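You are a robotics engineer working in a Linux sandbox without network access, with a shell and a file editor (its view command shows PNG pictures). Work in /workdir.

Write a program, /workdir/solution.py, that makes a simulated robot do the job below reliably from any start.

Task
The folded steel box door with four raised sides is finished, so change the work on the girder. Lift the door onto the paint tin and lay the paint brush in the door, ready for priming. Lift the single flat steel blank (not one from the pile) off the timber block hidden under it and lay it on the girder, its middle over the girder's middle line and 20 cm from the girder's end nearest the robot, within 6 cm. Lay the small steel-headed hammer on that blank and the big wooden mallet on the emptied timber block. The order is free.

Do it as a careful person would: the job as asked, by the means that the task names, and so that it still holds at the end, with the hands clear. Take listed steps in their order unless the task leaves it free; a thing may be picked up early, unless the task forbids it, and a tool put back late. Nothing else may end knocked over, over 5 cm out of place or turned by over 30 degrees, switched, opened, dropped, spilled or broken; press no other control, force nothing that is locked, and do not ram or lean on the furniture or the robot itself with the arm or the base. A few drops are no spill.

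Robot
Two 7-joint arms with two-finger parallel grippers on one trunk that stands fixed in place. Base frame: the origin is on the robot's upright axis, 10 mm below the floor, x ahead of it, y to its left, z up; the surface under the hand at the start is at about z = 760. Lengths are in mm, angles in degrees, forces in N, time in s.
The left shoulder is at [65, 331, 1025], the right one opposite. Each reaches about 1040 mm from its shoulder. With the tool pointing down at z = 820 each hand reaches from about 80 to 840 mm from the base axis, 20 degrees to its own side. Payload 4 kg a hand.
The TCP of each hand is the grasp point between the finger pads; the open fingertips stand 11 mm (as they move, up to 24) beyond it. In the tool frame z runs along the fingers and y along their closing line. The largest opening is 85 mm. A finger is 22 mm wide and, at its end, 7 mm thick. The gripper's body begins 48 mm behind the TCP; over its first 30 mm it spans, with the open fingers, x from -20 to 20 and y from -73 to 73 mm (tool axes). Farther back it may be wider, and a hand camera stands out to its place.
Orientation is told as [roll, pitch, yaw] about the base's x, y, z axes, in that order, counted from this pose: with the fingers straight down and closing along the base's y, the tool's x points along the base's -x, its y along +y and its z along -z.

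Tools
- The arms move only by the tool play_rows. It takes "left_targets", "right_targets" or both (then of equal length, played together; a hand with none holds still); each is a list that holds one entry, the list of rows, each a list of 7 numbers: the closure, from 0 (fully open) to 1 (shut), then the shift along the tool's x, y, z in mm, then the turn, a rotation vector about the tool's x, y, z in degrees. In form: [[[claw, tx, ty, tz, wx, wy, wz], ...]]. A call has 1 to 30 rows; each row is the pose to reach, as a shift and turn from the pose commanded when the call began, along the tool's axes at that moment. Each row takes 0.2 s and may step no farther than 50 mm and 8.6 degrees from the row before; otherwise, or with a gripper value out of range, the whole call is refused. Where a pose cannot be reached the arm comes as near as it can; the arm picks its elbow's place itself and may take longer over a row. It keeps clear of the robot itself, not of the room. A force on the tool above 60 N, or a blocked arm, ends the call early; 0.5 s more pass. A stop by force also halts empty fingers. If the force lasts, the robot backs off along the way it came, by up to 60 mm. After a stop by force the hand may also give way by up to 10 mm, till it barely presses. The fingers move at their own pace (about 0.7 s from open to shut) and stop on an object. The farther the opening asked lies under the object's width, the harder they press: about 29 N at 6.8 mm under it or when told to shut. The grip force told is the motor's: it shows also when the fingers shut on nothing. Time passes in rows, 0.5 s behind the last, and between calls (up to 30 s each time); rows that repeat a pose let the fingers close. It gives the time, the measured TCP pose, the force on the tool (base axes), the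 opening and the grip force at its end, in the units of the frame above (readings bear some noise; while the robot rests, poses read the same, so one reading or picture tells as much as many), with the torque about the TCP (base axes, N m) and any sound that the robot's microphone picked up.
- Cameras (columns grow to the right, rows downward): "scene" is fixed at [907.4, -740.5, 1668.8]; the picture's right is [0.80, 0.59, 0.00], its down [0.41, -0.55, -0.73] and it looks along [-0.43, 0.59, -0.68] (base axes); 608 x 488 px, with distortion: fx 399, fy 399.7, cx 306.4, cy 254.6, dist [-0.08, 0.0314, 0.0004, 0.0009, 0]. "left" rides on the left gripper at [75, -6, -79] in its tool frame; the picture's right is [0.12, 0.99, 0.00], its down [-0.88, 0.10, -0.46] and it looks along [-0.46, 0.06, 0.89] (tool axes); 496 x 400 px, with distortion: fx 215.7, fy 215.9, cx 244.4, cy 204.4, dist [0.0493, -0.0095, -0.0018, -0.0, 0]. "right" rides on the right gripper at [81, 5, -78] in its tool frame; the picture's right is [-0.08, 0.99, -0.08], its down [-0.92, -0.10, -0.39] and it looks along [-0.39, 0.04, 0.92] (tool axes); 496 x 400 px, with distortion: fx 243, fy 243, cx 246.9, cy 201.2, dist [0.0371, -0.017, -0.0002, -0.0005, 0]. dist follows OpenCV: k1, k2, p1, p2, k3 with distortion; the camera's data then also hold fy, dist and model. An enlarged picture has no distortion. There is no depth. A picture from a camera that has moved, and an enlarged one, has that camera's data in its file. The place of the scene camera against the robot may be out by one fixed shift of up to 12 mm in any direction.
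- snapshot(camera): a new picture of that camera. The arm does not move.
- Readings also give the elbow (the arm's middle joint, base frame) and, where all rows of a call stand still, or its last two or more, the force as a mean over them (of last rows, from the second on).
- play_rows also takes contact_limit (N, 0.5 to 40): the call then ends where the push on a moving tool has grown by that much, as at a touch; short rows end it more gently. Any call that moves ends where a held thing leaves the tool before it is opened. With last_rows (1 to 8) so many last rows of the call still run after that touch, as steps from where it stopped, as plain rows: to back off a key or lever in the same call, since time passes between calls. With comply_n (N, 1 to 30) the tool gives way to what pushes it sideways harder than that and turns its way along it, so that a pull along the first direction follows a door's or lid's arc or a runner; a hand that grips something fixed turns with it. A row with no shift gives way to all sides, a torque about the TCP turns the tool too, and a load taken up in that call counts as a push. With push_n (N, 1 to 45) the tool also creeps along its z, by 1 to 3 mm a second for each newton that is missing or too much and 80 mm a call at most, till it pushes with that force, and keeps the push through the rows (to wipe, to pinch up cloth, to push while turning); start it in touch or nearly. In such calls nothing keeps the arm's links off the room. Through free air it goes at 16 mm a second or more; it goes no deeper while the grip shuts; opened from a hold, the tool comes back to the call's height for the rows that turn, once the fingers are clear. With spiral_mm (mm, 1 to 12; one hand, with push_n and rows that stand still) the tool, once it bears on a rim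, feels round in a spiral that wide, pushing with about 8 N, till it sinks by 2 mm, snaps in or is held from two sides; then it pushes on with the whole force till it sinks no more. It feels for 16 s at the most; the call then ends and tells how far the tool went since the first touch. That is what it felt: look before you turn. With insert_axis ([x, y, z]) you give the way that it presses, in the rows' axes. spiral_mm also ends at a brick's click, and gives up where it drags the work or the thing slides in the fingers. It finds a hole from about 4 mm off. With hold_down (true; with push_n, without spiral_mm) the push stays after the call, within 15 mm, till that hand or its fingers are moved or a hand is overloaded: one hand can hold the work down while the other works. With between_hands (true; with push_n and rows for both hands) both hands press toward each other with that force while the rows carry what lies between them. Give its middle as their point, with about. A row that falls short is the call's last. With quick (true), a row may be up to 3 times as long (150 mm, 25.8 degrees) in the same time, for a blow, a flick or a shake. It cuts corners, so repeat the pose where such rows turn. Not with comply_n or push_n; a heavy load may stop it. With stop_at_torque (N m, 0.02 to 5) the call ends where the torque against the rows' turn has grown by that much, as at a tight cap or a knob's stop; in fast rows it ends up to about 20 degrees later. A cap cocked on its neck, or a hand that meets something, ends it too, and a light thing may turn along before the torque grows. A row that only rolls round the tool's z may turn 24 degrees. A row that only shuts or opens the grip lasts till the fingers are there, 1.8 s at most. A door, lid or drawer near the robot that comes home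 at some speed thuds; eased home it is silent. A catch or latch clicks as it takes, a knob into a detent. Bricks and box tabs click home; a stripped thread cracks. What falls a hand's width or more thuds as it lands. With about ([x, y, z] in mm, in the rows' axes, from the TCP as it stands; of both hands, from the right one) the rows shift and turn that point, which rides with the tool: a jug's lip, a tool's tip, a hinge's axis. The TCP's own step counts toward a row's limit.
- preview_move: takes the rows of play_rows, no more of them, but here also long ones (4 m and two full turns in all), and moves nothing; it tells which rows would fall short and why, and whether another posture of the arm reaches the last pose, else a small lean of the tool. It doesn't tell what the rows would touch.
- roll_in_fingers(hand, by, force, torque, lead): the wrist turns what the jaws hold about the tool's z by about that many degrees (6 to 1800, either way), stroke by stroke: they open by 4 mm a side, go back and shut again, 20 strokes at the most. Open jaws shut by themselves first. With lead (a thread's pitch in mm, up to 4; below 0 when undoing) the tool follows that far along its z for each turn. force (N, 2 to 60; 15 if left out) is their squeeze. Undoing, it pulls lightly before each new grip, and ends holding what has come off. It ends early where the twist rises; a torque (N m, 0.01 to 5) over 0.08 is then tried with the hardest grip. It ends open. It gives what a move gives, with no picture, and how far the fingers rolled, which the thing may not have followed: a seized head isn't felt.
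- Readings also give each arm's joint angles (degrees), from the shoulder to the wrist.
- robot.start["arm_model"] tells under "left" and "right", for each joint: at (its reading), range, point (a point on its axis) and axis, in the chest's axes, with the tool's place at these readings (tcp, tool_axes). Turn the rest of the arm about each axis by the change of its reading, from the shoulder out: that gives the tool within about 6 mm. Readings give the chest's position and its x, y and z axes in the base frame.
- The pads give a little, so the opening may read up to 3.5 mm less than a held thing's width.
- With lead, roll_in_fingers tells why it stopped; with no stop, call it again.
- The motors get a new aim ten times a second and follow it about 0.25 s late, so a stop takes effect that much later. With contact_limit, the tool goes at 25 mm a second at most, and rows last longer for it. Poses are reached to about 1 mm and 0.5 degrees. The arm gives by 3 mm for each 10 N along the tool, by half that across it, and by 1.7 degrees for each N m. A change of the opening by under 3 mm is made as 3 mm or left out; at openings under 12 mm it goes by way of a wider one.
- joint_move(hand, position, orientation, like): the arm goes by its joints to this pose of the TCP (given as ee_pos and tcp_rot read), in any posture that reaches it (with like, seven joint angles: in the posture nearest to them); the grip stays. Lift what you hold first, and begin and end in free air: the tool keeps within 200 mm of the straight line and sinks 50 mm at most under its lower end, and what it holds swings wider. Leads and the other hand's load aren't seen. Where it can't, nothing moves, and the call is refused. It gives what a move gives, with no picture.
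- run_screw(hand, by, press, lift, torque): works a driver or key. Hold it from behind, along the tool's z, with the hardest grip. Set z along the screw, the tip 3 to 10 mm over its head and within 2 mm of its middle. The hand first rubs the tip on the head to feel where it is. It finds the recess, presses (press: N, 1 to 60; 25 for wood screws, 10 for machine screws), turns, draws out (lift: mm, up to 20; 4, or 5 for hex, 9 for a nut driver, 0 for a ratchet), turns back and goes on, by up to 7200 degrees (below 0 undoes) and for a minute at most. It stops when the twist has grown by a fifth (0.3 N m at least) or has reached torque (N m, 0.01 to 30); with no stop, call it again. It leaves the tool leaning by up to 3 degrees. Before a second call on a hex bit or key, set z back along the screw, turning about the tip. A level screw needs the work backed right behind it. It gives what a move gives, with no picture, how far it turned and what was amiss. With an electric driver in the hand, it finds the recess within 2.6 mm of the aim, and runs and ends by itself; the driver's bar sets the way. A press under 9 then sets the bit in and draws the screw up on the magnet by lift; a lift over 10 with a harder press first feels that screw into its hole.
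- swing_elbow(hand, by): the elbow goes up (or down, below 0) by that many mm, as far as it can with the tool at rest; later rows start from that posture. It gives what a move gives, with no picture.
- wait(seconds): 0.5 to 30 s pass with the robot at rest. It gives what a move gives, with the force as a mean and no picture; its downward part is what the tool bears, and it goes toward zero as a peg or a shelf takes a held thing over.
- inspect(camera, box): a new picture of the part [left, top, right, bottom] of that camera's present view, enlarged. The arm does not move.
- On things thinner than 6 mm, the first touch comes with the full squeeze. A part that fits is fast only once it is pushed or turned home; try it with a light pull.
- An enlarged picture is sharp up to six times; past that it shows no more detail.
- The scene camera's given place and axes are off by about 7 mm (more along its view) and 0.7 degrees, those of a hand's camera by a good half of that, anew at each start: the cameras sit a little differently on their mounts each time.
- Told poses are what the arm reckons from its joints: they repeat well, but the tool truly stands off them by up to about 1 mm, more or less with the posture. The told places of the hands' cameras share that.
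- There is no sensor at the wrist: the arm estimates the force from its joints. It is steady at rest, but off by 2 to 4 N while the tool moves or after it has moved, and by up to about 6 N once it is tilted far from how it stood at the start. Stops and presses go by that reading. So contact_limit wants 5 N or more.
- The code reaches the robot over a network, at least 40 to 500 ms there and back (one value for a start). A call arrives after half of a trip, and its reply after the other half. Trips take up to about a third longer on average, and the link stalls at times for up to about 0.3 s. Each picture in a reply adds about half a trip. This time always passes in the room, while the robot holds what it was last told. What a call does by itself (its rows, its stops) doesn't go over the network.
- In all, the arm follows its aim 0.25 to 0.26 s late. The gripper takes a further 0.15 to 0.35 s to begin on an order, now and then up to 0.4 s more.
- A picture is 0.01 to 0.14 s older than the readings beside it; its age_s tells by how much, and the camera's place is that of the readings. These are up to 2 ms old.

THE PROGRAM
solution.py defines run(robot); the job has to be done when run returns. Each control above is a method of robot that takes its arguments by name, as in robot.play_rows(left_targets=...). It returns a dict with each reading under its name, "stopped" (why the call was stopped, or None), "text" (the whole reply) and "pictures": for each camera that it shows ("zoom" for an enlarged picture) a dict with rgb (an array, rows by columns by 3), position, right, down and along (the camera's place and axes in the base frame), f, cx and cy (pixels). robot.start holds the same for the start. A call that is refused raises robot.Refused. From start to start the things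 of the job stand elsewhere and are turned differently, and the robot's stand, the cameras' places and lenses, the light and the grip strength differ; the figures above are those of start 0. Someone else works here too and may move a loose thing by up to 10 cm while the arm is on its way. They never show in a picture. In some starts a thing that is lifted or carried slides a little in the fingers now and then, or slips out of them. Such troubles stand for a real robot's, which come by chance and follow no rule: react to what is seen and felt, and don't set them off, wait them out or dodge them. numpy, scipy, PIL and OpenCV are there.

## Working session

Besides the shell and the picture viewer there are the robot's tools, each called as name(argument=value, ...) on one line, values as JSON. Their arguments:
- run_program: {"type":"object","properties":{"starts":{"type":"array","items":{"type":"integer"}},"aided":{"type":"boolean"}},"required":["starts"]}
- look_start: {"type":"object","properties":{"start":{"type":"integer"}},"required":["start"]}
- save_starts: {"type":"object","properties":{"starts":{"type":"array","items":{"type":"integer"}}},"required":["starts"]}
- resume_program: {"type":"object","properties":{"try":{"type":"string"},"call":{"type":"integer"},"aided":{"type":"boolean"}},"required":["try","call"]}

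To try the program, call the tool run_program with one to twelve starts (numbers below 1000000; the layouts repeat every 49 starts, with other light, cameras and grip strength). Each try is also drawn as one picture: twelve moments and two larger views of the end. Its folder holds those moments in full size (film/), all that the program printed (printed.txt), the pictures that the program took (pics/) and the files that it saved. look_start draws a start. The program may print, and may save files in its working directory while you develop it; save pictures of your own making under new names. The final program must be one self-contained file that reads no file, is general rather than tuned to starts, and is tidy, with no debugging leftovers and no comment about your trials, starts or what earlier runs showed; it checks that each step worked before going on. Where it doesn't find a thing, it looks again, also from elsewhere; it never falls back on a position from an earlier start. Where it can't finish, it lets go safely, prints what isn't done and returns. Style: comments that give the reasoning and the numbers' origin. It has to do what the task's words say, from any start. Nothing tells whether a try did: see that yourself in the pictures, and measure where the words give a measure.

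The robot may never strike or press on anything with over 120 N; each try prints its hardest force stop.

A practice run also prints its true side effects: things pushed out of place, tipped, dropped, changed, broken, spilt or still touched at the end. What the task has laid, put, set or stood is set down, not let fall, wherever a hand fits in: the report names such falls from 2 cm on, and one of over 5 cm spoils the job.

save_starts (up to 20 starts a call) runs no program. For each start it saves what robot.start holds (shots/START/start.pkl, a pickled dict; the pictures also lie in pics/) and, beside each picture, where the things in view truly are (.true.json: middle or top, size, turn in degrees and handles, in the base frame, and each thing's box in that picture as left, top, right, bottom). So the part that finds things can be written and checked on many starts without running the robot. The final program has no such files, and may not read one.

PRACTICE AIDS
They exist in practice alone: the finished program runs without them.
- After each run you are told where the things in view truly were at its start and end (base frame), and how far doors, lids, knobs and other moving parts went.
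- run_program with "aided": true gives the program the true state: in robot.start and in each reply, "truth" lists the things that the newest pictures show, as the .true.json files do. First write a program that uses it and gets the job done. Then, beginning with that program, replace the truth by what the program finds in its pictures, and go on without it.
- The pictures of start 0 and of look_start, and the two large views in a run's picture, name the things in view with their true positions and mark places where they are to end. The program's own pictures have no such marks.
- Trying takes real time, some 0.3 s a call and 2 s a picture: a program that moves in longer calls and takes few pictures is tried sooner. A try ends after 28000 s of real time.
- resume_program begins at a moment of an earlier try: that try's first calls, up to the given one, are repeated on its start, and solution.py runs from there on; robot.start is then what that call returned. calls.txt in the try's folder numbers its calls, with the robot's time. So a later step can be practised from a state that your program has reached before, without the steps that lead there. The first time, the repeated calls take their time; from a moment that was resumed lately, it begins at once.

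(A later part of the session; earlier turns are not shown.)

```bash
cd /workdir; cut -c1-130 runs/012_start42/dbg.txt | head -75; echo; grep -A22 "CARRY mallet" runs/012_start58/dbg.txt | cut -c1-130 | head -50;  grep -A8 "CARRY brush" runs/012_start58/dbg.txt | cut -c1-130 | head -10
```

```text
 seen door #12 margin 0.29 [605. -62. 925.] 0 err [1. 1. 1.] tilt 0
 seen blank #12 margin 0.23 [506. 318. 925.] 0 err [0. 1. 0.] tilt 0
 seen tin #12 margin 0.18 [ 629. -399.  748.] -1 err [1. 1. 1.] tilt 0
 seen brush #12 margin 0.25 [ 277. -156.  748.] -87 err [1. 1. 1.] tilt 0
 seen mallet #12 margin 0.23 [275. 228. 748.] -90 err [0. 0. 0.] tilt 5
 seen hammer #12 margin 0.27 [ 293. -505.  748.] -10 err [0. 1. 2.] tilt 1
table 747.9 748.0
CARRY brush to door room 52 right goal [605. -62. 926.] cpu 17
  confirm brush #13 fit 0.89 share 1.00 in_sight 0.89 [0. 0. 0.]
  confirm brush #14 fit 0.75 share 1.00 in_sight 0.77 [1. 1. 0.]
   c31 t=96 r p=[275, -124, 774] F=[2, 2, -1] w=26.8 g=34 
   c32 t=103 r p=[275, -123, 1049] F=[0, -2, -4] w=26.8 g=34 
   c33 t=104 r p=[380, -96, 1049] F=[-1, -2, -1] w=0.0 g=27 stopped in row 6 (right hand): the held thing left the tool; the comma
   truth moved paint brush [276.0, -155.0, 756.0] [268.0, -139.0, 755.0] -96.0 179
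  find brush #16 fit 0.00 share 1.00 in_sight 0.01 [2. 2. 4.]
 seen brush #16 margin 0.33 [ 270. -139.  748.] -96 err [0. 2. 1.] tilt 179
CARRY brush to door room 52 right goal [605. -62. 926.] cpu 20
  confirm brush #17 fit 0.91 share 1.00 in_sight 0.91 [0. 0. 0.]
  confirm brush #18 fit 0.84 share 1.00 in_sight 0.85 [2. 1. 0.]
   c47 t=147 r p=[273, -108, 775] F=[1, 0, 0] w=25.9 g=34 
   c48 t=154 r p=[273, -107, 1050] F=[0, 0, -2] w=24.5 g=34 
   c49 t=158 r p=[582, -39, 1049] F=[-1, 0, -2] w=24.5 g=34 
   truth moved paint brush [268.0, -139.0, 755.0] [606.0, -63.0, 1030.0] -45.0 180
  support door #19 fit 0.67 share 0.35 in_sight 0.99 [0. 0. 0.]
   c51 t=160 r p=[582, -40, 988] F=[1, 0, -1] w=24.5 g=34 
   c52 t=166 r p=[583, -38, 953] F=[-1, 1, 1] w=24.5 g=34 stopped in row 27 (right hand): the force on the tool changed by as mu
   truth moved paint brush [606.0, -63.0, 1030.0] [606.0, -62.0, 934.0] -45.0 179
  find brush #21 fit 0.92 share 1.00 in_sight 0.92 [2. 1. 0.]
 seen brush #21 margin 0.32 [607. -63. 926.] -45 err [2. 0. 0.] tilt 179
CARRY door to tin room 50 left right goal [ 629. -417.  906.] cpu 28
  confirm door #23 fit 0.77 share 0.60 in_sight 0.93 [1. 0. 0.]
  confirm door #25 fit 0.71 share 0.46 in_sight 0.95 [2. 0. 0.]
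   c73 t=216 l p=[576, 76, 961] F=[0, 2, 4] w=2.9 g=29 
   c73 t=216 r p=[619, -201, 955] F=[0, 1, 1] w=2.0 g=34 
   c74 t=218 l p=[576, 76, 1006] F=[1, -2, -4] w=2.9 g=29 
   c74 t=218 r p=[619, -201, 1000] F=[0, -1, -7] w=2.0 g=34 
   truth moved folded box door [604.0, -61.0, 925.0] [604.0, -62.0, 970.0] -90.0 0
   truth moved paint brush [606.0, -62.0, 934.0] [607.0, -63.0, 979.0] -45.0 179
  support tin #26 fit 0.59 share 0.50 in_sight 0.73 [0. 1. 1.]
   c76 t=222 l p=[637, -275, 1004] F=[1, -2, -3] w=2.9 g=34 
   c76 t=222 r p=[605, -554, 994] F=[-1, 3, -6] w=2.3 g=34 
   c77 t=224 l p=[641, -276, 980] F=[1, 1, -2] w=2.9 g=29 
   c77 t=224 r p=[604, -554, 971] F=[1, -3, -9] w=2.0 g=34 
   c78 t=230 l p=[639, -276, 946] F=[1, 0, -2] w=2.9 g=29 stopped in row 28 (left hand): the force on the tool changed by as muc
   c78 t=230 r p=[606, -554, 936] F=[-1, -1, -6] w=2.0 g=34 stopped in row 28 (left hand): the force on the tool changed by as muc
   truth moved folded box door [604.0, -62.0, 970.0] [630.0, -417.0, 906.0] -106.0 0
   truth moved paint brush [607.0, -63.0, 979.0] [632.0, -418.0, 915.0] -61.0 179
  find door #28 fit 0.78 share 0.68 in_sight 0.89 [1. 0. 1.]
 seen door #28 margin 0.18 [ 630. -417.  906.] -16 err [0. 0. 0.] tilt 0
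  find brush #30 fit 0.96 share 1.00 in_sight 0.97 [0. 1. 1.]
 seen brush #30 margin 0.36 [ 632. -418.  907.] -61 err [0. 0. 1.] tilt 179
  find girder #32 fit 0.72 share 0.93 in_sight 0.79 [5. 4. 0.]
 seen girder #32 margin 0.30 [441. -57. 748.] 0 err [2. 3. 0.] tilt 0
CARRY blank to girder room 12 left right goal [613. -42. 925.] cpu 34
  find blank #34 fit 0.89 share 0.85 in_sight 0.93 [1. 0. 0.]
 seen blank #34 margin 0.24 [506. 318. 925.] 0 err [0. 1. 0.] tilt 0
CARRY blank to girder room 11 left right goal [613. -42. 925.] cpu 39
  find blank #36 fit 0.90 share 0.86 in_sight 0.94 [0. 0. 0.]
 seen blank #36 margin 0.25 [505. 318. 925.] 0 err [1. 1. 0.] tilt 0
CARRY blank to girder room 11 left right goal [613. -42. 925.] cpu 44
  find blank #38 fit 0.90 share 0.86 in_sight 0.94 [0. 0. 0.]
 seen blank #38 margin 0.25 [506. 318. 925.] 0 err [0. 1. 0.] tilt 0
CARRY blank to girder room 11 left right goal [613. -42. 925.] cpu 50
  find blank #40 fit 0.89 share 0.85 in_sight 0.94 [0. 0. 0.]
 seen blank #40 margin 0.24 [506. 318. 925.] 0 err [0. 1. 0.] tilt 0
CARRY blank to girder room 11 left right goal [613. -42. 925.] cpu 55
  find blank #42 fit 0.90 share 0.85 in_sight 0.94 [0. 0. 0.]
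 seen blank #42 margin 0.25 [506. 318. 925.] 0 err [0. 1. 0.] tilt 0
CARRY blank to girder room 11 left right goal [613. -42. 925.] cpu 60
  find blank #44 fit 0.90 share 0.86 in_sight 0.94 [0. 0. 0.]
 seen blank #44 margin 0.25 [506. 318. 925.] 0 err [0. 1. 0.] tilt 0
  find door #46 fit 0.79 share 0.67 in_sight 0.90 [0. 0. 0.]
 seen door #46 margin 0.19 [ 630. -417.  906.] -16 err [0. 0. 0.] tilt 0
  find brush #48 fit 0.96 share 1.00 in_sight 0.96 [0. 0. 0.]
 seen brush #48 margin 0.36 [ 631. -419.  907.] -61 err [0. 1. 0.] tilt 179

CARRY mallet to block room 36 left goal [602. 511. 923.] cpu 64
  confirm mallet #48 fit 0.66 share 0.62 in_sight 0.75 [2. 0. 0.]
  confirm mallet #49 fit 0.42 share 0.41 in_sight 0.57 [3. 0. 3.]
   c196 t=658 l p=[347, 270, 792] F=[0, 0, 2] w=26.4 g=38 
   c197 t=665 l p=[348, 269, 1079] F=[0, 0, -8] w=26.4 g=38 
   c198 t=666 l p=[348, 271, 1117] F=[0, 2, -9] w=26.4 g=38 
   c199 t=673 l p=[581, 450, 1116] F=[-1, 0, -6] w=26.4 g=38 
   c200 t=677 l p=[664, 513, 1118] F=[-1, 0, -8] w=26.4 g=37 
   truth moved wooden mallet [408.0, 281.0, 786.0] [610.0, 511.0, 1139.0] 2.0 30
  support block #50 fit 0.25 share 0.00 in_sight 0.00 [0. 0. 0.]
   c202 t=681 l p=[660, 512, 1010] F=[-4, -3, 8] w=26.4 g=38 
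   c203 t=688 l p=[561, 434, 1110] F=[1, 1, -6] w=26.4 g=38 
   c204 t=695 l p=[411, 319, 1117] F=[0, 1, -8] w=26.4 g=37 
   c205 t=702 l p=[348, 271, 862] F=[0, 0, -6] w=26.4 g=38 
   c206 t=704 l p=[349, 271, 806] F=[1, 2, 2] w=26.4 g=38 
   c207 t=706 l p=[349, 270, 801] F=[0, 1, -4] w=26.4 g=38 stopped in row 7 (left hand): the force on the tool changed by as much
   truth moved wooden mallet [610.0, 511.0, 1139.0] [411.0, 281.0, 786.0] -170.0 5
  find mallet #52 fit 0.81 share 0.84 in_sight 0.86 [3. 0. 0.]
 seen mallet #52 margin 0.21 [411. 281. 754.] -170 err [0. 0. 1.] tilt 5
CARRY mallet to block room 36 left goal [602. 511. 923.] cpu 67
  confirm mallet #53 fit 0.66 share 0.62 in_sight 0.75 [1. 0. 0.]
  confirm mallet #54 fit 0.47 share 0.41 in_sight 0.63 [4. 1. 3.]
   c224 t=756 l p=[351, 270, 794] F=[1, 0, 1] w=26.4 g=38 
   c225 t=763 l p=[352, 270, 1079] F=[1, 0, -9] w=26.4 g=37 
   c226 t=765 l p=[352, 270, 1119] F=[0, 0, -9] w=26.4 g=38 
   c227 t=772 l p=[582, 453, 1117] F=[0, 0, -8] w=26.7 g=38 
   c228 t=775 l p=[662, 512, 1121] F=[-1, 0, -9] w=26.7 g=38 
   truth moved wooden mallet [411.0, 281.0, 786.0] [612.0, 510.0, 1134.0] 2.0 34
  support block #55 fit 0.25 share 0.00 in_sight 0.00 [0. 0. 0.]
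   c230 t=779 l p=[659, 515, 1004] F=[-1, 0, 0] w=26.7 g=38 
   c231 t=785 l p=[661, 512, 969] F=[2, 0, -6] w=26.4 g=38 stopped in row 26 (left hand): the force on the tool changed by as muc
   truth moved wooden mallet [612.0, 510.0, 1134.0] [601.0, 512.0, 955.0] 2.0 9
  find mallet #57 fit 0.63 share 0.85 in_sight 0.65 [1. 1. 0.]
 seen mallet #57 margin 0.15 [601. 512. 931.] 2 err [0. 0. 0.] tilt 9
  find door #59 fit 0.80 share 0.72 in_sight 0.88 [1. 0. 0.]
 seen door #59 margin 0.20 [ 871. -433.  912.] -21 err [1. 1. 1.] tilt 0
  find brush #61 fit 0.88 share 1.00 in_sight 0.89 [0. 0. 1.]
 seen brush #61 margin 0.28 [ 868. -433.  913.] 128 err [1. 1. 1.] tilt 0
  find blank #63 fit 0.95 share 1.00 in_sight 0.95 [0. 0. 0.]
 seen blank #63 margin 0.30 [813. 143. 931.] 10 err [0. 1. 0.] tilt 0
  find hammer #65 fit 0.92 share 1.00 in_sight 0.93 [0. 0. 0.]
 seen hammer #65 margin 0.35 [804. 131. 932.] 152 err [2. 2. 1.] tilt 1
CARRY brush to door room 61 left goal [779. 137. 932.] cpu 16
  confirm brush #13 fit 0.85 share 1.00 in_sight 0.87 [1. 1. 0.]
  confirm brush #14 fit 0.83 share 0.75 in_sight 0.94 [2. 1. 0.]
   c30 t=103 l p=[443, -125, 784] F=[0, -1, 5] w=22.0 g=38 
   c31 t=105 l p=[442, -124, 827] F=[-1, 1, -2] w=0.0 g=28 stopped in row 6 (left hand): the held thing left the tool; the comman
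  find brush #16 fit 0.87 share 1.00 in_sight 0.87 [0. 2. 4.]
 seen brush #16 margin 0.27 [ 444. -101.  754.] 80 err [1. 0. 1.] tilt 0
CARRY brush to door room 61 left goal [779. 137. 932.] cpu 17
  confirm brush #17 fit 0.84 share 1.00 in_sight 0.85 [1. 0. 0.]
  confirm brush #18 fit 0.84 share 0.75 in_sight 0.95 [2. 1. 0.]
```

```bash
cd /workdir; wc -l src/*.py dev/*.py; ls runs | tail -30
```

```text
   287 src/p1_base.py
   223 src/p2_plan.py
   162 src/p2b_tools.py
    44 src/p3a_views.py
   164 src/p3b_pictures.py
   187 src/p3c_match.py
   149 src/p3d_eyes.py
   172 src/p4_arms.py
   225 src/p5_job.py
     6 dev/c1.py
    12 dev/c2.py
    15 dev/c3.py
     8 dev/c4.py
    36 dev/c5.py
     8 dev/c6.py
    12 dev/c7.py
    16 dev/cam.py
    41 dev/dry.py
    26 dev/e1.py
    21 dev/e2.py
    21 dev/e3.py
     9 dev/ed.py
    13 dev/edge.py
     9 dev/hang.py
    24 dev/k0.py
    13 dev/lg.py
    61 dev/lib0.py
    10 dev/moves.py
    20 dev/off.py
    63 dev/p3_truth.py
    39 dev/pe.py
    38 dev/reach1.py
    16 dev/sheet.py
     4 dev/show.py
    61 dev/spy.py
    11 dev/t1.py
    15 dev/t2.py
    22 dev/t3.py
    14 dev/t4.py
    13 dev/t5.py
    21 dev/t6.py
    22 dev/t7.py
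    21 dev/tab.py
  2354 total
004_start0
005_start1
005_start2
005_start3
005_start4
006_start4
007_start0
008_start1
008_start24
008_start26
008_start37
008_start42
008_start43
009_start24
009_start29
009_start37
009_start42
010_start42
011_start4
012_start42
012_start58
012_start64
012_start73
```

```bash
cd /workdir; cat src/p1_base.py src/p2_plan.py
```

```text
"""Change the work on the girder: door onto the paint tin, brush into the door, blank onto the
girder, hammer onto the blank, mallet onto the timber block.

Door and blank weigh about 10 N each and can only be taken by a rim, 14 cm or more from their
middle. That lever prises a single gripper open, so both are carried with two hands. The tools are
carried with one. Everything is found by matching outlines in the hand cameras' pictures, every
grip is chosen by checking reach and clearance along the whole way, and every step ends with a look.

Units: mm, degrees, N. Poses are 4 x 4 matrices in the base frame. A thing's own frame lies under its
middle, on the surface that bears it, with x along its length (toward the head of a tool).
"""
import itertools
from collections import namedtuple

import cv2
import numpy as np
from scipy.optimize import least_squares
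from scipy.spatial.transform import Rotation

HANDS = ("left", "right")
SIDE = {"left": 1, "right": -1}
OTHER = {"left": "right", "right": "left"}
X, Y, Z = np.eye(3)

# ---------------------------------------------------------------- the things, as measured
DOOR = (169.0, 138.5)          # half length and half width of the door's floor
RIM = 46.0                     # height of its sides
FLAP = 58.0                    # a side with its hem, still flat on the blank
CHAMFER = 27.0                 # cut off each outer corner of such a flap
GIRDER_WIDTH = 133.0
BLOCK = (115.0, 60.0)          # half length and half width of the timber block
TRESTLE = 177.0                # girder and block are equally high
TIN_RADIUS, TIN_HEIGHT = 75.0, 158.0
MALLET_HEAD = 125.0            # from the mallet's middle to the axis of its head
BLANK_FROM_END = 200.0         # asked for by the task, within 60 mm

# Tools. half_widths: (x, half width, height of that outline) from tail to head. grip: where the
# fingers take it, as near the centre of mass as the head allows. balls: (x, y, z, radius) covering it.
Tool = namedtuple("Tool", "half_widths grip mass_at balls")
TOOLS = {
    "brush": Tool(
        half_widths=[(-110, 4, 9), (-104, 11, 9), (-90, 15, 9), (-70, 14, 9), (-35, 11, 9), (-22, 12, 9),
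                     (-5, 20, 10), (15, 24, 12), (53, 25, 12), (110, 25, 10)],
        grip=-32, mass_at=20,
        balls=[(x, 0, 9, 16) for x in (-95, -65, -35)] + [(x, y, 9, 15) for x in (5, 35, 65, 97) for y in (-12, 12)]),
    "hammer": Tool(
        half_widths=[(-137, 10, 11), (-125, 12.5, 11), (-40, 13, 11), (40, 12, 12), (100, 8.5, 12), (112, 8.5, 13),
                     (113, 41, 13), (136, 41, 13)],
        grip=22, mass_at=22,
        balls=[(x, 0, 12, 14) for x in range(-125, 126, 25)] + [(124, y, 13, 15) for y in (-30, 30)]),
    "mallet": Tool(
        half_widths=[(-182, 7, 15), (-172, 13, 16), (-140, 14, 18), (0, 12, 30), (83, 10, 38), (84, 70, 42),
                     (125, 73, 42), (166, 70, 42), (167, 11, 45), (178, 11, 45)],
        grip=62, mass_at=100,
        balls=[(x, 0, 30 + 0.088 * x, 16) for x in range(-165, 80, 30)] + [(MALLET_HEAD, y, 42, 46) for y in (-40, 0, 40)]),
}


def blank_outline():
    """The cross-shaped outline of the flat blank, as a closed polygon."""
    a, b = DOOR
    corner = [(a + FLAP, b - CHAMFER), (a + FLAP - CHAMFER, b), (a, b), (a, b + FLAP - CHAMFER), (a - CHAMFER, b + FLAP)]
    half = corner + [(-x, y) for x, y in corner[::-1]]
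    return np.array(half + [(-x, -y) for x, y in half])


class Setback(Exception):
    """A step did not go as planned; the message says what was seen or felt."""

    def __init__(self, message, moved=None):
        super().__init__(message)
        self.moved = moved        # the thing that seems to have been moved, if any


# ---------------------------------------------------------------- poses
def shift(x=0.0, y=0.0, z=0.0):
    """Pure translations; the arguments may be arrays."""
    offset = np.stack(np.broadcast_arrays(x, y, z), -1)
    T = np.tile(np.eye(4), offset.shape[:-1] + (1, 1))
    T[..., :3, 3] = offset
    return T


def spin(axis, degrees):
    """Pure rotations about a unit axis; the angle may be an array."""
    angle = np.radians(np.asarray(degrees, float))[..., None, None]
    K = np.zeros((4, 4))
    K[:3, :3] = np.cross(np.eye(3), axis)
    return np.eye(4) + np.sin(angle) * K + (1 - np.cos(angle)) * (K @ K)


def lying(x, y, z, yaw):
    return shift(x, y, z) @ spin(Z, yaw)


def yaw_of(T):
    return np.degrees(np.arctan2(T[..., 1, 0], T[..., 0, 0]))


def wrapped(degrees):
    return (degrees + 180) % 360 - 180


def carried(T, points):
    """Points (n, 3) given in the frames T (..., 4, 4), as (..., n, 3) in the base frame."""
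    return np.asarray(points, float) @ np.swapaxes(T[..., :3, :3], -1, -2) + T[..., None, :3, 3]


def seen_from(T, other):
    return np.linalg.inv(T) @ other


def between(A, B, share):
    """The pose that lies this share of the straight way from A to B."""
    turn = Rotation.from_matrix(A[:3, :3].T @ B[:3, :3]).as_rotvec()
    T = shift(*(A[:3, 3] + share * (B[:3, 3] - A[:3, 3])))
    T[:3, :3] = A[:3, :3] @ Rotation.from_rotvec(share * turn).as_matrix()
    return T


def distance(A, B):
    """How far apart two poses are, as (mm, degrees)."""
    turn = Rotation.from_matrix(A[:3, :3].T @ B[:3, :3]).magnitude()
    return np.linalg.norm(A[:3, 3] - B[:3, 3]), np.degrees(turn)


DOWN = np.diag([-1.0, 1.0, -1.0, 1.0])     # the tool at roll = pitch = yaw = 0


def pointing(yaw, lean, roll=0):
    """The tool pointing down, its tip swung toward the heading `yaw` by `lean`.

    Without roll it closes across that heading, with its camera ahead: the middle of the last joint's range."""
    return spin(Z, yaw) @ spin(Y, -np.asarray(lean)) @ DOWN @ spin(Z, 180.0 + np.asarray(roll))


def combinations(*choices):
    """Every combination of the given values, as one array for each argument."""
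    return [grid.ravel() for grid in np.meshgrid(*choices, indexing="ij")]


def inside(polygon, points):
    """Signed distance of points (..., 2) from a polygon's outline, positive within."""
    a, edge = polygon, np.roll(polygon, -1, 0) - polygon
    to = points[..., None, :] - a
    along = np.clip((to * edge).sum(-1) / (edge * edge).sum(-1), 0, 1)
    gap = np.linalg.norm(to - along[..., None] * edge, axis=-1).min(-1)
    straddles = (to[..., 1] < 0) != (to[..., 1] < edge[:, 1])
    ahead = (to[..., 0] * edge[:, 1] - to[..., 1] * edge[:, 0]) * edge[:, 1] < 0
    return np.where((straddles & ahead).sum(-1) % 2, gap, -gap)


# ---------------------------------------------------------------- obstacles
# An upright prism: a rectangle of half sizes `half` about the origin of `frame`, grown by `radius`,
# between the heights `low` and `high` of that frame.
Solid = namedtuple("Solid", "frame half radius low high")

# The robot's mast and the two arm bases, each with 20 mm to spare since the arm halts short of them.
OWN_BODY = [Solid(shift(), (0, 0), 50, 0, 1800)] + [Solid(shift(60, y), (0, 0), 70, 0, 1090) for y in (330, -330)]


def solids_of(name, T):
    """The prisms that cover a thing at the pose T."""
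    a, b = DOOR
    if name == "door":
        return ([Solid(T @ shift(0, s * b), (a, 1), 0, 0, RIM) for s in (1, -1)]
                + [Solid(T @ shift(s * a), (1, b), 0, 0, RIM) for s in (1, -1)])
    if name == "door floor":
        return [Solid(T, DOOR, 0, 0, 1)]
    if name == "blank":
        return [Solid(T, (a + FLAP - 12, b - 12), 12, 0, 1), Solid(T, (a - 12, b + FLAP - 12), 12, 0, 1)]
    if name == "girder":      # its frame lies under its near end
        return [Solid(T @ shift(800), (800, GIRDER_WIDTH / 2), 0, 0, TRESTLE)]
    if name == "block":
        return [Solid(T, BLOCK, 0, 0, TRESTLE)]
    if name == "tin":         # 6 mm more for its bail
        return [Solid(T, (0, 0), TIN_RADIUS + 6, 0, TIN_HEIGHT)]
    if name == "mallet":
        return [Solid(T @ shift(MALLET_HEAD), (42, 72), 0, 0, 84), Solid(T @ shift(-45), (120, 0), 14, 0, 48)]
    if name == "hammer":
        return [Solid(T @ shift(124), (0, 30), 13, 0, 26), Solid(T, (125, 0), 13, 0, 25)]
    return [Solid(T, (95, 10), 15, 0, 17)]


def clearance(points, radii, solids):
    """Least gap between balls at points (..., n, 3) and the solids, as (...)."""
    least = np.full(points.shape[:-2], 999.0)
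    for solid in solids:
        local = (points - solid.frame[:3, 3]) @ solid.frame[:3, :3]
        dx, dy = np.abs(local[..., 0]) - solid.half[0], np.abs(local[..., 1]) - solid.half[1]
        side = np.hypot(np.maximum(dx, 0), np.maximum(dy, 0)) + np.minimum(np.maximum(dx, dy), 0) - solid.radius
        over = np.maximum(local[..., 2] - solid.high, solid.low - local[..., 2])
        gap = np.hypot(np.maximum(side, 0), np.maximum(over, 0)) + np.minimum(np.maximum(side, over), 0)
        least = np.minimum(least, (gap - radii).min(-1))
    return least


def hand_balls(opening):
    """(x, y, z, radius) in the tool frame: first the two finger tips, then links, body, camera and wrist."""
    g = opening / 2
    pairs = [(0, g + 5, 11, 12), (0, g + 9, -10, 14), (0, 0.55 * g + 24, -32, 20), (0, 0.24 * g + 43, -60, 22),
             (62, 25, -160, 26)]
    middle = [(0, 0, -70, 24), (0, 0, -105, 41), (-36, 0, -111, 25), (84, 0, -102, 28), (55, 0, -118, 18),
              (0, 0, -150, 46), (0, 0, -200, 46), (0, 0, -250, 46), (0, 0, -310, 56)]
    return np.array([(x, s * y, z, r) for x, y, z, r in pairs for s in (1, -1)] + middle, float)


def balls_clearance(T, balls, solids):
    balls = np.asarray(balls, float)
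    return clearance(carried(T, balls[:, :3]), balls[:, 3], solids)


# ---------------------------------------------------------------- the arms' reach
# Link lengths from robot.start["arm_model"]. Its 12 mm side offsets are left out: these postures only
# rank the choices and seed joint_move, and the robot's own preview has the last word.
UPPER_ARM, FOREARM, WRIST_TO_TCP = 420.8, 314.4, 309.5
SHOULDER = {"left": np.array([60.0, 330.0, 1025.0]), "right": np.array([60.0, -330.0, 1025.0])}
JOINT_SIGNS = {"left": np.array([-1, 1, 1, 1, 1, 1, 1]), "right": np.array([1, 1, -1, 1, -1, 1, -1])}
JOINT_RANGES = np.array([175, 126, 175, 145, 175, 117, 175])
FOLDED, STRETCHED = 245.0, 735.0           # shoulder to wrist, with the elbow at its two stops


def arm_posture(hand, T, swivel):
    """Joint angles for the tool poses T, the elbow swung out of the upright by `swivel`.

    Also gives wrist and elbow, from the shoulder. Joint 6 is taken positive."""
    wrist = T[..., :3, 3] - WRIST_TO_TCP * T[..., :3, 2] - SHOULDER[hand]
    span = np.linalg.norm(wrist, axis=-1, keepdims=True)
    toward = wrist / span
    foot = np.clip((span ** 2 + UPPER_ARM ** 2 - FOREARM ** 2) / (2 * span), -UPPER_ARM + 1, UPPER_ARM - 1)
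    up = Z - toward * toward[..., 2:]
    up /= np.linalg.norm(up, axis=-1, keepdims=True)
    out = np.cos(np.radians(swivel)) * up + np.sin(np.radians(swivel)) * np.cross(toward, up)
    elbow = foot * toward + np.sqrt(UPPER_ARM ** 2 - foot ** 2) * out

    def angles(v):
        flat = np.hypot(v[..., 0], v[..., 1])
        return np.degrees(np.arctan2(v[..., 1], v[..., 0])), np.degrees(np.arctan2(flat, v[..., 2]))

    q1, q2 = angles(elbow)
    leans_back = (elbow[..., :2] * wrist[..., :2]).sum(-1) < 0
    q1, q2 = wrapped(q1 + 180 * leans_back), np.where(leans_back, -q2, q2)
    upper = (spin(Z, q1) @ spin(Y, q2))[..., :3, :3]
    q3, q4 = angles(((wrist - elbow)[..., None, :] @ upper)[..., 0, :])
    fore = upper @ (spin(Z, q3) @ spin(Y, q4))[..., :3, :3]
    rest = np.swapaxes(fore, -1, -2) @ T[..., :3, :3] * [-1, -1, 1]
    q5, q6 = angles(rest[..., :, 2])
    q7 = np.degrees(np.arctan2(rest[..., 2, 1], -rest[..., 2, 0]))
    return np.stack([q1, q2, q3, q4, q5, q6, q7], -1) * JOINT_SIGNS[hand], wrist, elbow


def both_wrists(joints):
    """These joint angles, and those that give the same pose with the wrist bent the other way."""
    return np.array([joints, wrapped(joints * [1, 1, 1, 1, 1, -1, 1] + [0, 0, 0, 0, 180, 0, 180])])


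def arm_room(hand, ways, swivels=(0, -30, 30)):
    """How much room the arm has left along each way (n, steps, 4, 4), and the posture to begin it in.

    Room is in mm of reach or of gap to the robot's own body; a degree of a joint's range counts as 3 mm."""
    best, posture = np.full(len(ways), -np.inf), np.zeros((len(ways), 7))
    own = balls_clearance(ways, hand_balls(40)[8:], OWN_BODY).min(-1)
    others = [body for body in OWN_BODY if body.frame[1, 3] * SIDE[hand] <= 0]
    for swivel in swivels:
        q, wrist, elbow = arm_posture(hand, ways, swivel)
        span = np.linalg.norm(wrist, axis=-1)
        links = SHOULDER[hand] + np.stack([0.6 * elbow, elbow, (elbow + wrist) / 2], -2)
        room = np.min([STRETCHED - span, span - FOLDED, 3 * (117 - q[..., 5]), clearance(links, 50, others)], (0, 2))
        room = np.minimum(room, own)
        for q_way in np.unwrap(both_wrists(q), period=360, axis=2):
            turning = 3 * (175 - np.abs(q_way[..., [0, 4, 6]]).max((1, 2)))
            # An upright elbow is preferred, and a wrist whose rolling joints stay far from their stops.
            total = np.minimum(room, turning) - 0.1 * abs(swivel) + 0.01 * turning
            better = total > best
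            best[better], posture[better] = total[better], q_way[better, 0]
    return best, posture


def gap_room(ways, balls, solids):
    """The least gap to the solids along each way, on the scale of arm_room. The things' places are known to a few
    mm, so a mm of gap is worth two of reach; the balls stand about 3 mm proud of what they cover."""
    return 6 + 2 * balls_clearance(ways, balls, solids).min(-1)


def unease(room):
    """The cost of having only this much room: negligible from 50 mm on, steep below 10."""
    return 60 * np.exp(-np.maximum(room, -150) / 14)


# ---------------------------------------------------------------- planning the carries
# One hand's share of a carry. grip: the tool's pose in the thing's frame. approach: poses from free air
# into the grip. retreat: the way out again, in the thing's frame. posture: joint angles to begin in.
Hold = namedtuple("Hold", "grip approach retreat posture")
# way: the thing's poses from where it lies to where it is set down. goal: where it is to end.
Carry = namedtuple("Carry", "cost room holds way goal")

SHEET_OPENING = 34.0       # fingers apart round a sheet: 15 mm a side for errors of sight
SHEET_LIFT = 45.0          # clears girder, block and tin even with a droop of 5 degrees
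TOOL_OPENING = 70.0        # 22 mm a side round a handle
FINGER_TIP, FINGER_HALF_WIDTH = 24.0, 11.0


def obstacles(things, *without):
    """The solids of all known things but those named."""
    names = [name for name in things if name not in without]
    floor = solids_of("door floor", things["door"]) if "door" in names and "door floor" not in without else []
    return floor + [solid for name in names for solid in solids_of(name, things[name])]


def level_way(start, goal, lift, bulge=0.0, steps=4):
    """Up by `lift`, across while turning (bowed away from the robot by `bulge`) and down onto the goal."""
    share = np.linspace(0, 1, steps + 1)
    place = start[:3, 3] + share[:, None] * (goal[:3, 3] - start[:3, 3])
    yaw = yaw_of(start) + share * wrapped(yaw_of(goal) - yaw_of(start))
    height = max(start[2, 3], goal[2, 3]) + lift
    across = lying(place[:, 0] + bulge * np.sin(np.pi * share), place[:, 1], height, yaw)
    return np.concatenate([start[None], across, goal[None]])


def tip_below_tcp(lean):
    lean = np.radians(np.abs(lean))
    return FINGER_TIP * np.cos(lean) + FINGER_HALF_WIDTH * np.sin(lean)


def door_grips(hand):
    """Pinches from above on this hand's long side of the door, and their places along that side.

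    Leaning the tool lengthens the arm's reach. The hand's body then comes down toward the rim behind the
    fingers, so a leaning pinch sits higher, and beyond 45 degrees only where the body is past the door's end."""
    along, lean, roll = combinations(np.arange(-135, 136, 15.0), (-15, 0, 15, 25, 35, 45, 55), (0, 180))
    height = np.maximum(5 + tip_below_tcp(lean), np.interp(lean, (35, 45), (30, 36)))
    to_end = DOOR[0] + along
    over_end_rim = height - RIM + (to_end * np.cos(np.radians(lean)) - 20) / np.sin(np.radians(np.maximum(lean, 1)))
    usable = (over_end_rim > 4) & ((roll == 0) | (lean <= 25)) & ((lean <= 45) | (to_end <= 65))
    grips = shift(along, SIDE[hand] * (DOOR[1] - 0.5), height) @ pointing(0, lean, roll)
    return grips[usable], along[usable], lean[usable]


def plan_door(door, goal, things):
    """Two pinches that bring the door from where it lies to the goal.

    The left arm cannot reach every place of the tin. Then the door is set down on the tin short of the goal,
    toward the left shoulder, and the right hand draws it the rest of the way."""
    toward_left = (SHOULDER["left"] - goal[:3, 3]) * [1, 1, 0]
    toward_left /= np.linalg.norm(toward_left)
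    solids = obstacles(things, "door")
    best = None
    for short in (0, 25, 50, 75, 100, 125, 150):
        way = level_way(door, shift(*(short * toward_left)) @ goal, SHEET_LIFT)
        rated = {}
        for hand in HANDS:
            grips, along, lean = door_grips(hand)
            # In and out along the fingers, a little back toward the robot so that the reach does not grow.
            above = shift(-45, 0, 25) @ grips @ shift(z=-75)
            clear = grips @ shift(z=-75)
            end = goal if hand == "right" else way[-1]
            poses = [door @ above, door @ clear, *(T @ grips for T in way), end @ grips, end @ clear]
            poses = np.stack(poses, 1)
            room, posture = arm_room(hand, poses)
            room = np.minimum(room, gap_room(poses, hand_balls(SHEET_OPENING), solids))
            rated[hand] = unease(room) + 0.12 * np.abs(lean), room, along, grips, poses, posture
        # The weight hangs best on the line between the hands; 40 mm off it asks 5 N of each grip.
        off_line = np.abs(rated["left"][2][:, None] + rated["right"][2]) / 2
        cost = rated["left"][0][:, None] + rated["right"][0] + 0.006 * off_line ** 2 + 0.5 * short
        picks = dict(zip(HANDS, np.unravel_index(cost.argmin(), cost.shape)))
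        if best is None or cost.min() < best.cost:
            holds = {}
            for hand, i in picks.items():
                grips, poses, posture = rated[hand][3:]
                holds[hand] = Hold(grips[i], [*poses[i, :3]], [grips[i] @ shift(z=-75)], posture[i])
            best = Carry(cost.min(), min(rated[hand][1][i] for hand, i in picks.items()), holds, way, goal)
        if best.cost < 0.5 * (short + 25):
            break
    return best


def blank_grips(hand):
    """Level grips on this hand's side of the blank, each with a pose clear of the sheet and one above that."""
    s, outline = SIDE[hand], blank_outline()
    x, y, heading = combinations(np.r_[-170:-90:10, -90:151:30], np.arange(115, 190, 10.0), np.arange(-20, 101, 10.0))
    # The fingers close along the upright, and the camera is on the side away from the sheet.
    grips = shift(x, s * y, 0.5) @ spin(Z, -s * heading) @ spin(Y, 90) @ spin(Z, 90 * s)
    pad = [(u, 0, w) for u in (-11, 11) for w in (-10, 22)]
    fingers = [(u, 0, w) for u in (-20, 20) for w in (-40, -20)] + pad
    corners = np.array([(-46, -200), (-55, -130), (-55, -92), (-38, -78), (-20, -76), (-20, -48), (20, -48),
                        (20, -76), (105, -76), (105, -125)], float)
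    body = [(u, 0, w) for a, b in zip(corners, corners[1:]) for u, w in np.linspace(a, b, 4)]

    def depth(T, points):
        return inside(outline, carried(T, points)[..., :2])

    grips = grips[(depth(grips, pad).min(-1) > 1) & (depth(grips, body).max(-1) < -8)]
    pairs = []
    for bearing in (-35, 0, 35, 70):        # out along the fingers, or askew
        step = -(spin(Z, -s * bearing) @ grips)[:, :3, 2]
        way_out = shift(*np.moveaxis(step[:, None] * np.arange(10, 131, 10.0)[:, None], -1, 0)) @ grips[:, None]
        free = depth(way_out, fingers).max(-1) < -13
        first = free.argmax(-1)
        grazes = np.logical_or.accumulate(depth(way_out, body).max(-1) > -7, 1)
        rows = np.arange(len(grips))
        pairs.append(np.stack([grips, way_out[rows, first]], 1)[free.any(-1) & ~grazes[rows, first]])
    pairs = np.concatenate(pairs)
    return np.concatenate([pairs, shift(z=90) @ pairs[:, 1:]], 1)


class BlankPlanner:
    """Plans the blank's carry. Girder, block and door leave little room for level hands, so they mostly take the
    two near corners. What does not depend on the door is worked out once, so that many places of the door can be
    weighed against the room they leave."""

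    # (lift, bulge). A level hand reaches 69 mm below its fingers and has to pass over block, girder and door. A
    # higher or more bowed way keeps the wrists from coming too near their shoulders.
    WAYS = ((100, 0), (130, 0), (130, 60), (130, 120), (200, 120), (200, 180))

    def __init__(self, things):
        self.start = things["blank"]
        self.solids = obstacles(things, "blank", "door")
        self.balls = hand_balls(SHEET_OPENING)
        # Of the 60 mm allowed, up to 33 are spent on room for the hands; the rest is kept for errors.
        dx, dy, yaw = combinations((-28, -14, 0, 14, 28), (-16, 0, 16), np.arange(-30, 41, 7.5))
        self.goals = things["girder"] @ lying(BLANK_FROM_END + dx, dy, TRESTLE, yaw)
        self.goal_cost = 0.012 * dx ** 2 + 0.03 * dy ** 2 + 0.15 * np.abs(yaw)
        if "mallet" in things:      # a hand still has to come down past the blank onto its handle
            handle = seen_from(self.goals, things["mallet"] @ shift(TOOLS["mallet"].grip))[:, :2, 3]
            self.goal_cost += unease(-inside(blank_outline(), handle) - 45)
        self.grips, self.lever, self.room = {}, {}, {}
        for hand in HANDS:
            grips = blank_grips(hand)
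            at_start = self.room_at(hand, self.start, grips, (0, -30, 30))
            keep = np.argsort(-at_start)[:max(60, (at_start > 12).sum())]
            grips, rooms = grips[keep], []
            for goal in self.goals:
                halfway = [level_way(self.start, goal, *way, 2)[2] @ grips[:, :1, :, :] for way in self.WAYS[::5]]
                between_ends = np.max([arm_room(hand, poses, (0,))[0] for poses in halfway], 0)
                rooms.append(np.min([at_start[keep], between_ends, self.room_at(hand, goal, grips, (0,))], 0))
            self.grips[hand], self.room[hand] = grips, np.array(rooms)
            # A hand 20 mm nearer the middle takes about 1 N off what each grip holds against the sheet's lever.
            self.lever[hand] = 0.1 * np.maximum(-grips[:, 0, 0, 3], 0)

    def room_at(self, hand, blank, grips, swivels):
        """The room of each grip, its way out and its way up."""
        poses = blank @ grips
        return np.minimum(gap_room(poses, self.balls, self.solids), arm_room(hand, poses, swivels)[0])

    def estimate(self, door):
        """For each goal: the cost that does not depend on the grips, and the least cost of each grip."""
        solids, outline = [Solid(door, DOOR, 0, 0, RIM)], blank_outline()
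        rim = [(*p, 0, 0) for a, b in zip(outline, np.roll(outline, -1, 0)) for p in np.linspace(a, b, 6)[:-1]]
        beside_door = [gap_room(goal @ self.grips["right"][:, :2], self.balls, solids) for goal in self.goals]
        room = dict(self.room, right=np.minimum(self.room["right"], beside_door))
        fixed = self.goal_cost + unease(gap_room(self.goals[:, None], rim, solids))
        return fixed, {hand: unease(room[hand]) + self.lever[hand] for hand in HANDS}

    def least_cost(self, door):
        fixed, cost = self.estimate(door)
        return (fixed + cost["left"].min(1) + cost["right"].min(1)).min()

    def plan(self, door):
        """The best carry with the door at this pose."""
        fixed, cost = self.estimate(door)
        at_least = fixed + cost["left"].min(1) + cost["right"].min(1)
        solids = self.solids + [Solid(door, DOOR, 0, 0, RIM)]
        best = None
        for g, (lift, bulge) in itertools.product(np.argsort(at_least)[:40], self.WAYS):
            detour = 0.04 * (lift - 100 + bulge)
            if best is not None and at_least[g] + detour > best.cost:
                continue
            way = level_way(self.start, self.goals[g], lift, bulge, 6)
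            total, least, holds = fixed[g] + detour, np.inf, {}
            for hand in HANDS:
                few = np.argsort(cost[hand][g])[:30]
                grip, out, up = np.moveaxis(self.grips[hand][few], 1, 0)
                hover = shift(z=60) @ up
                poses = np.stack([way[0] @ hover, way[0] @ up, way[0] @ out, *(T @ grip for T in way),
                                  way[-1] @ out, way[-1] @ up, way[-1] @ hover], 1)
                room, posture = arm_room(hand, poses)
                room = np.minimum(room, gap_room(poses, self.balls, solids))
                price = unease(room) + self.lever[hand][few]
                i = price.argmin()
                total, least = total + price[i], min(least, room[i])
                holds[hand] = Hold(grip[i], [*poses[i, [0, 2, 3]]], [out[i], hover[i]], posture[i])
            if best is None or total < best.cost:
                best = Carry(total, least, holds, way, self.goals[g])
        return best


def door_goals(things):
    """Poses of the door on the tin, and what each costs. Its turn is free. It is set off the tin's middle, away
    from the girder, only for room, and by no more than half the lid's radius."""
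    tin, along = things["tin"], yaw_of(things["girder"])
    yaw, off = combinations(np.arange(-48, 25, 8.0), (0, 18, 36))
    goals = lying(*tin[:3, 3], along) @ lying(0, -off, TIN_HEIGHT, yaw)
    return goals, 0.1 * np.abs(yaw) + 0.035 * off ** 2


def choose_door_carry(things):
    """The door's carry that is easiest together with the blank's carry after it."""
    planner = BlankPlanner(things) if "blank" in things else None
    goals, costs = door_goals(things)
    best, best_cost = None, np.inf
    floor = planner.least_cost(shift(z=-1000)) if planner else 0
    for i in np.argsort(costs):
        if costs[i] + floor > best_cost:
            break
        total = costs[i] + (planner.least_cost(goals[i]) if planner else 0)
        if total < best_cost:
            carry = plan_door(things["door"], goals[i], things)
            if total + carry.cost < best_cost:
                best, best_cost = carry, total + carry.cost
    return best
```

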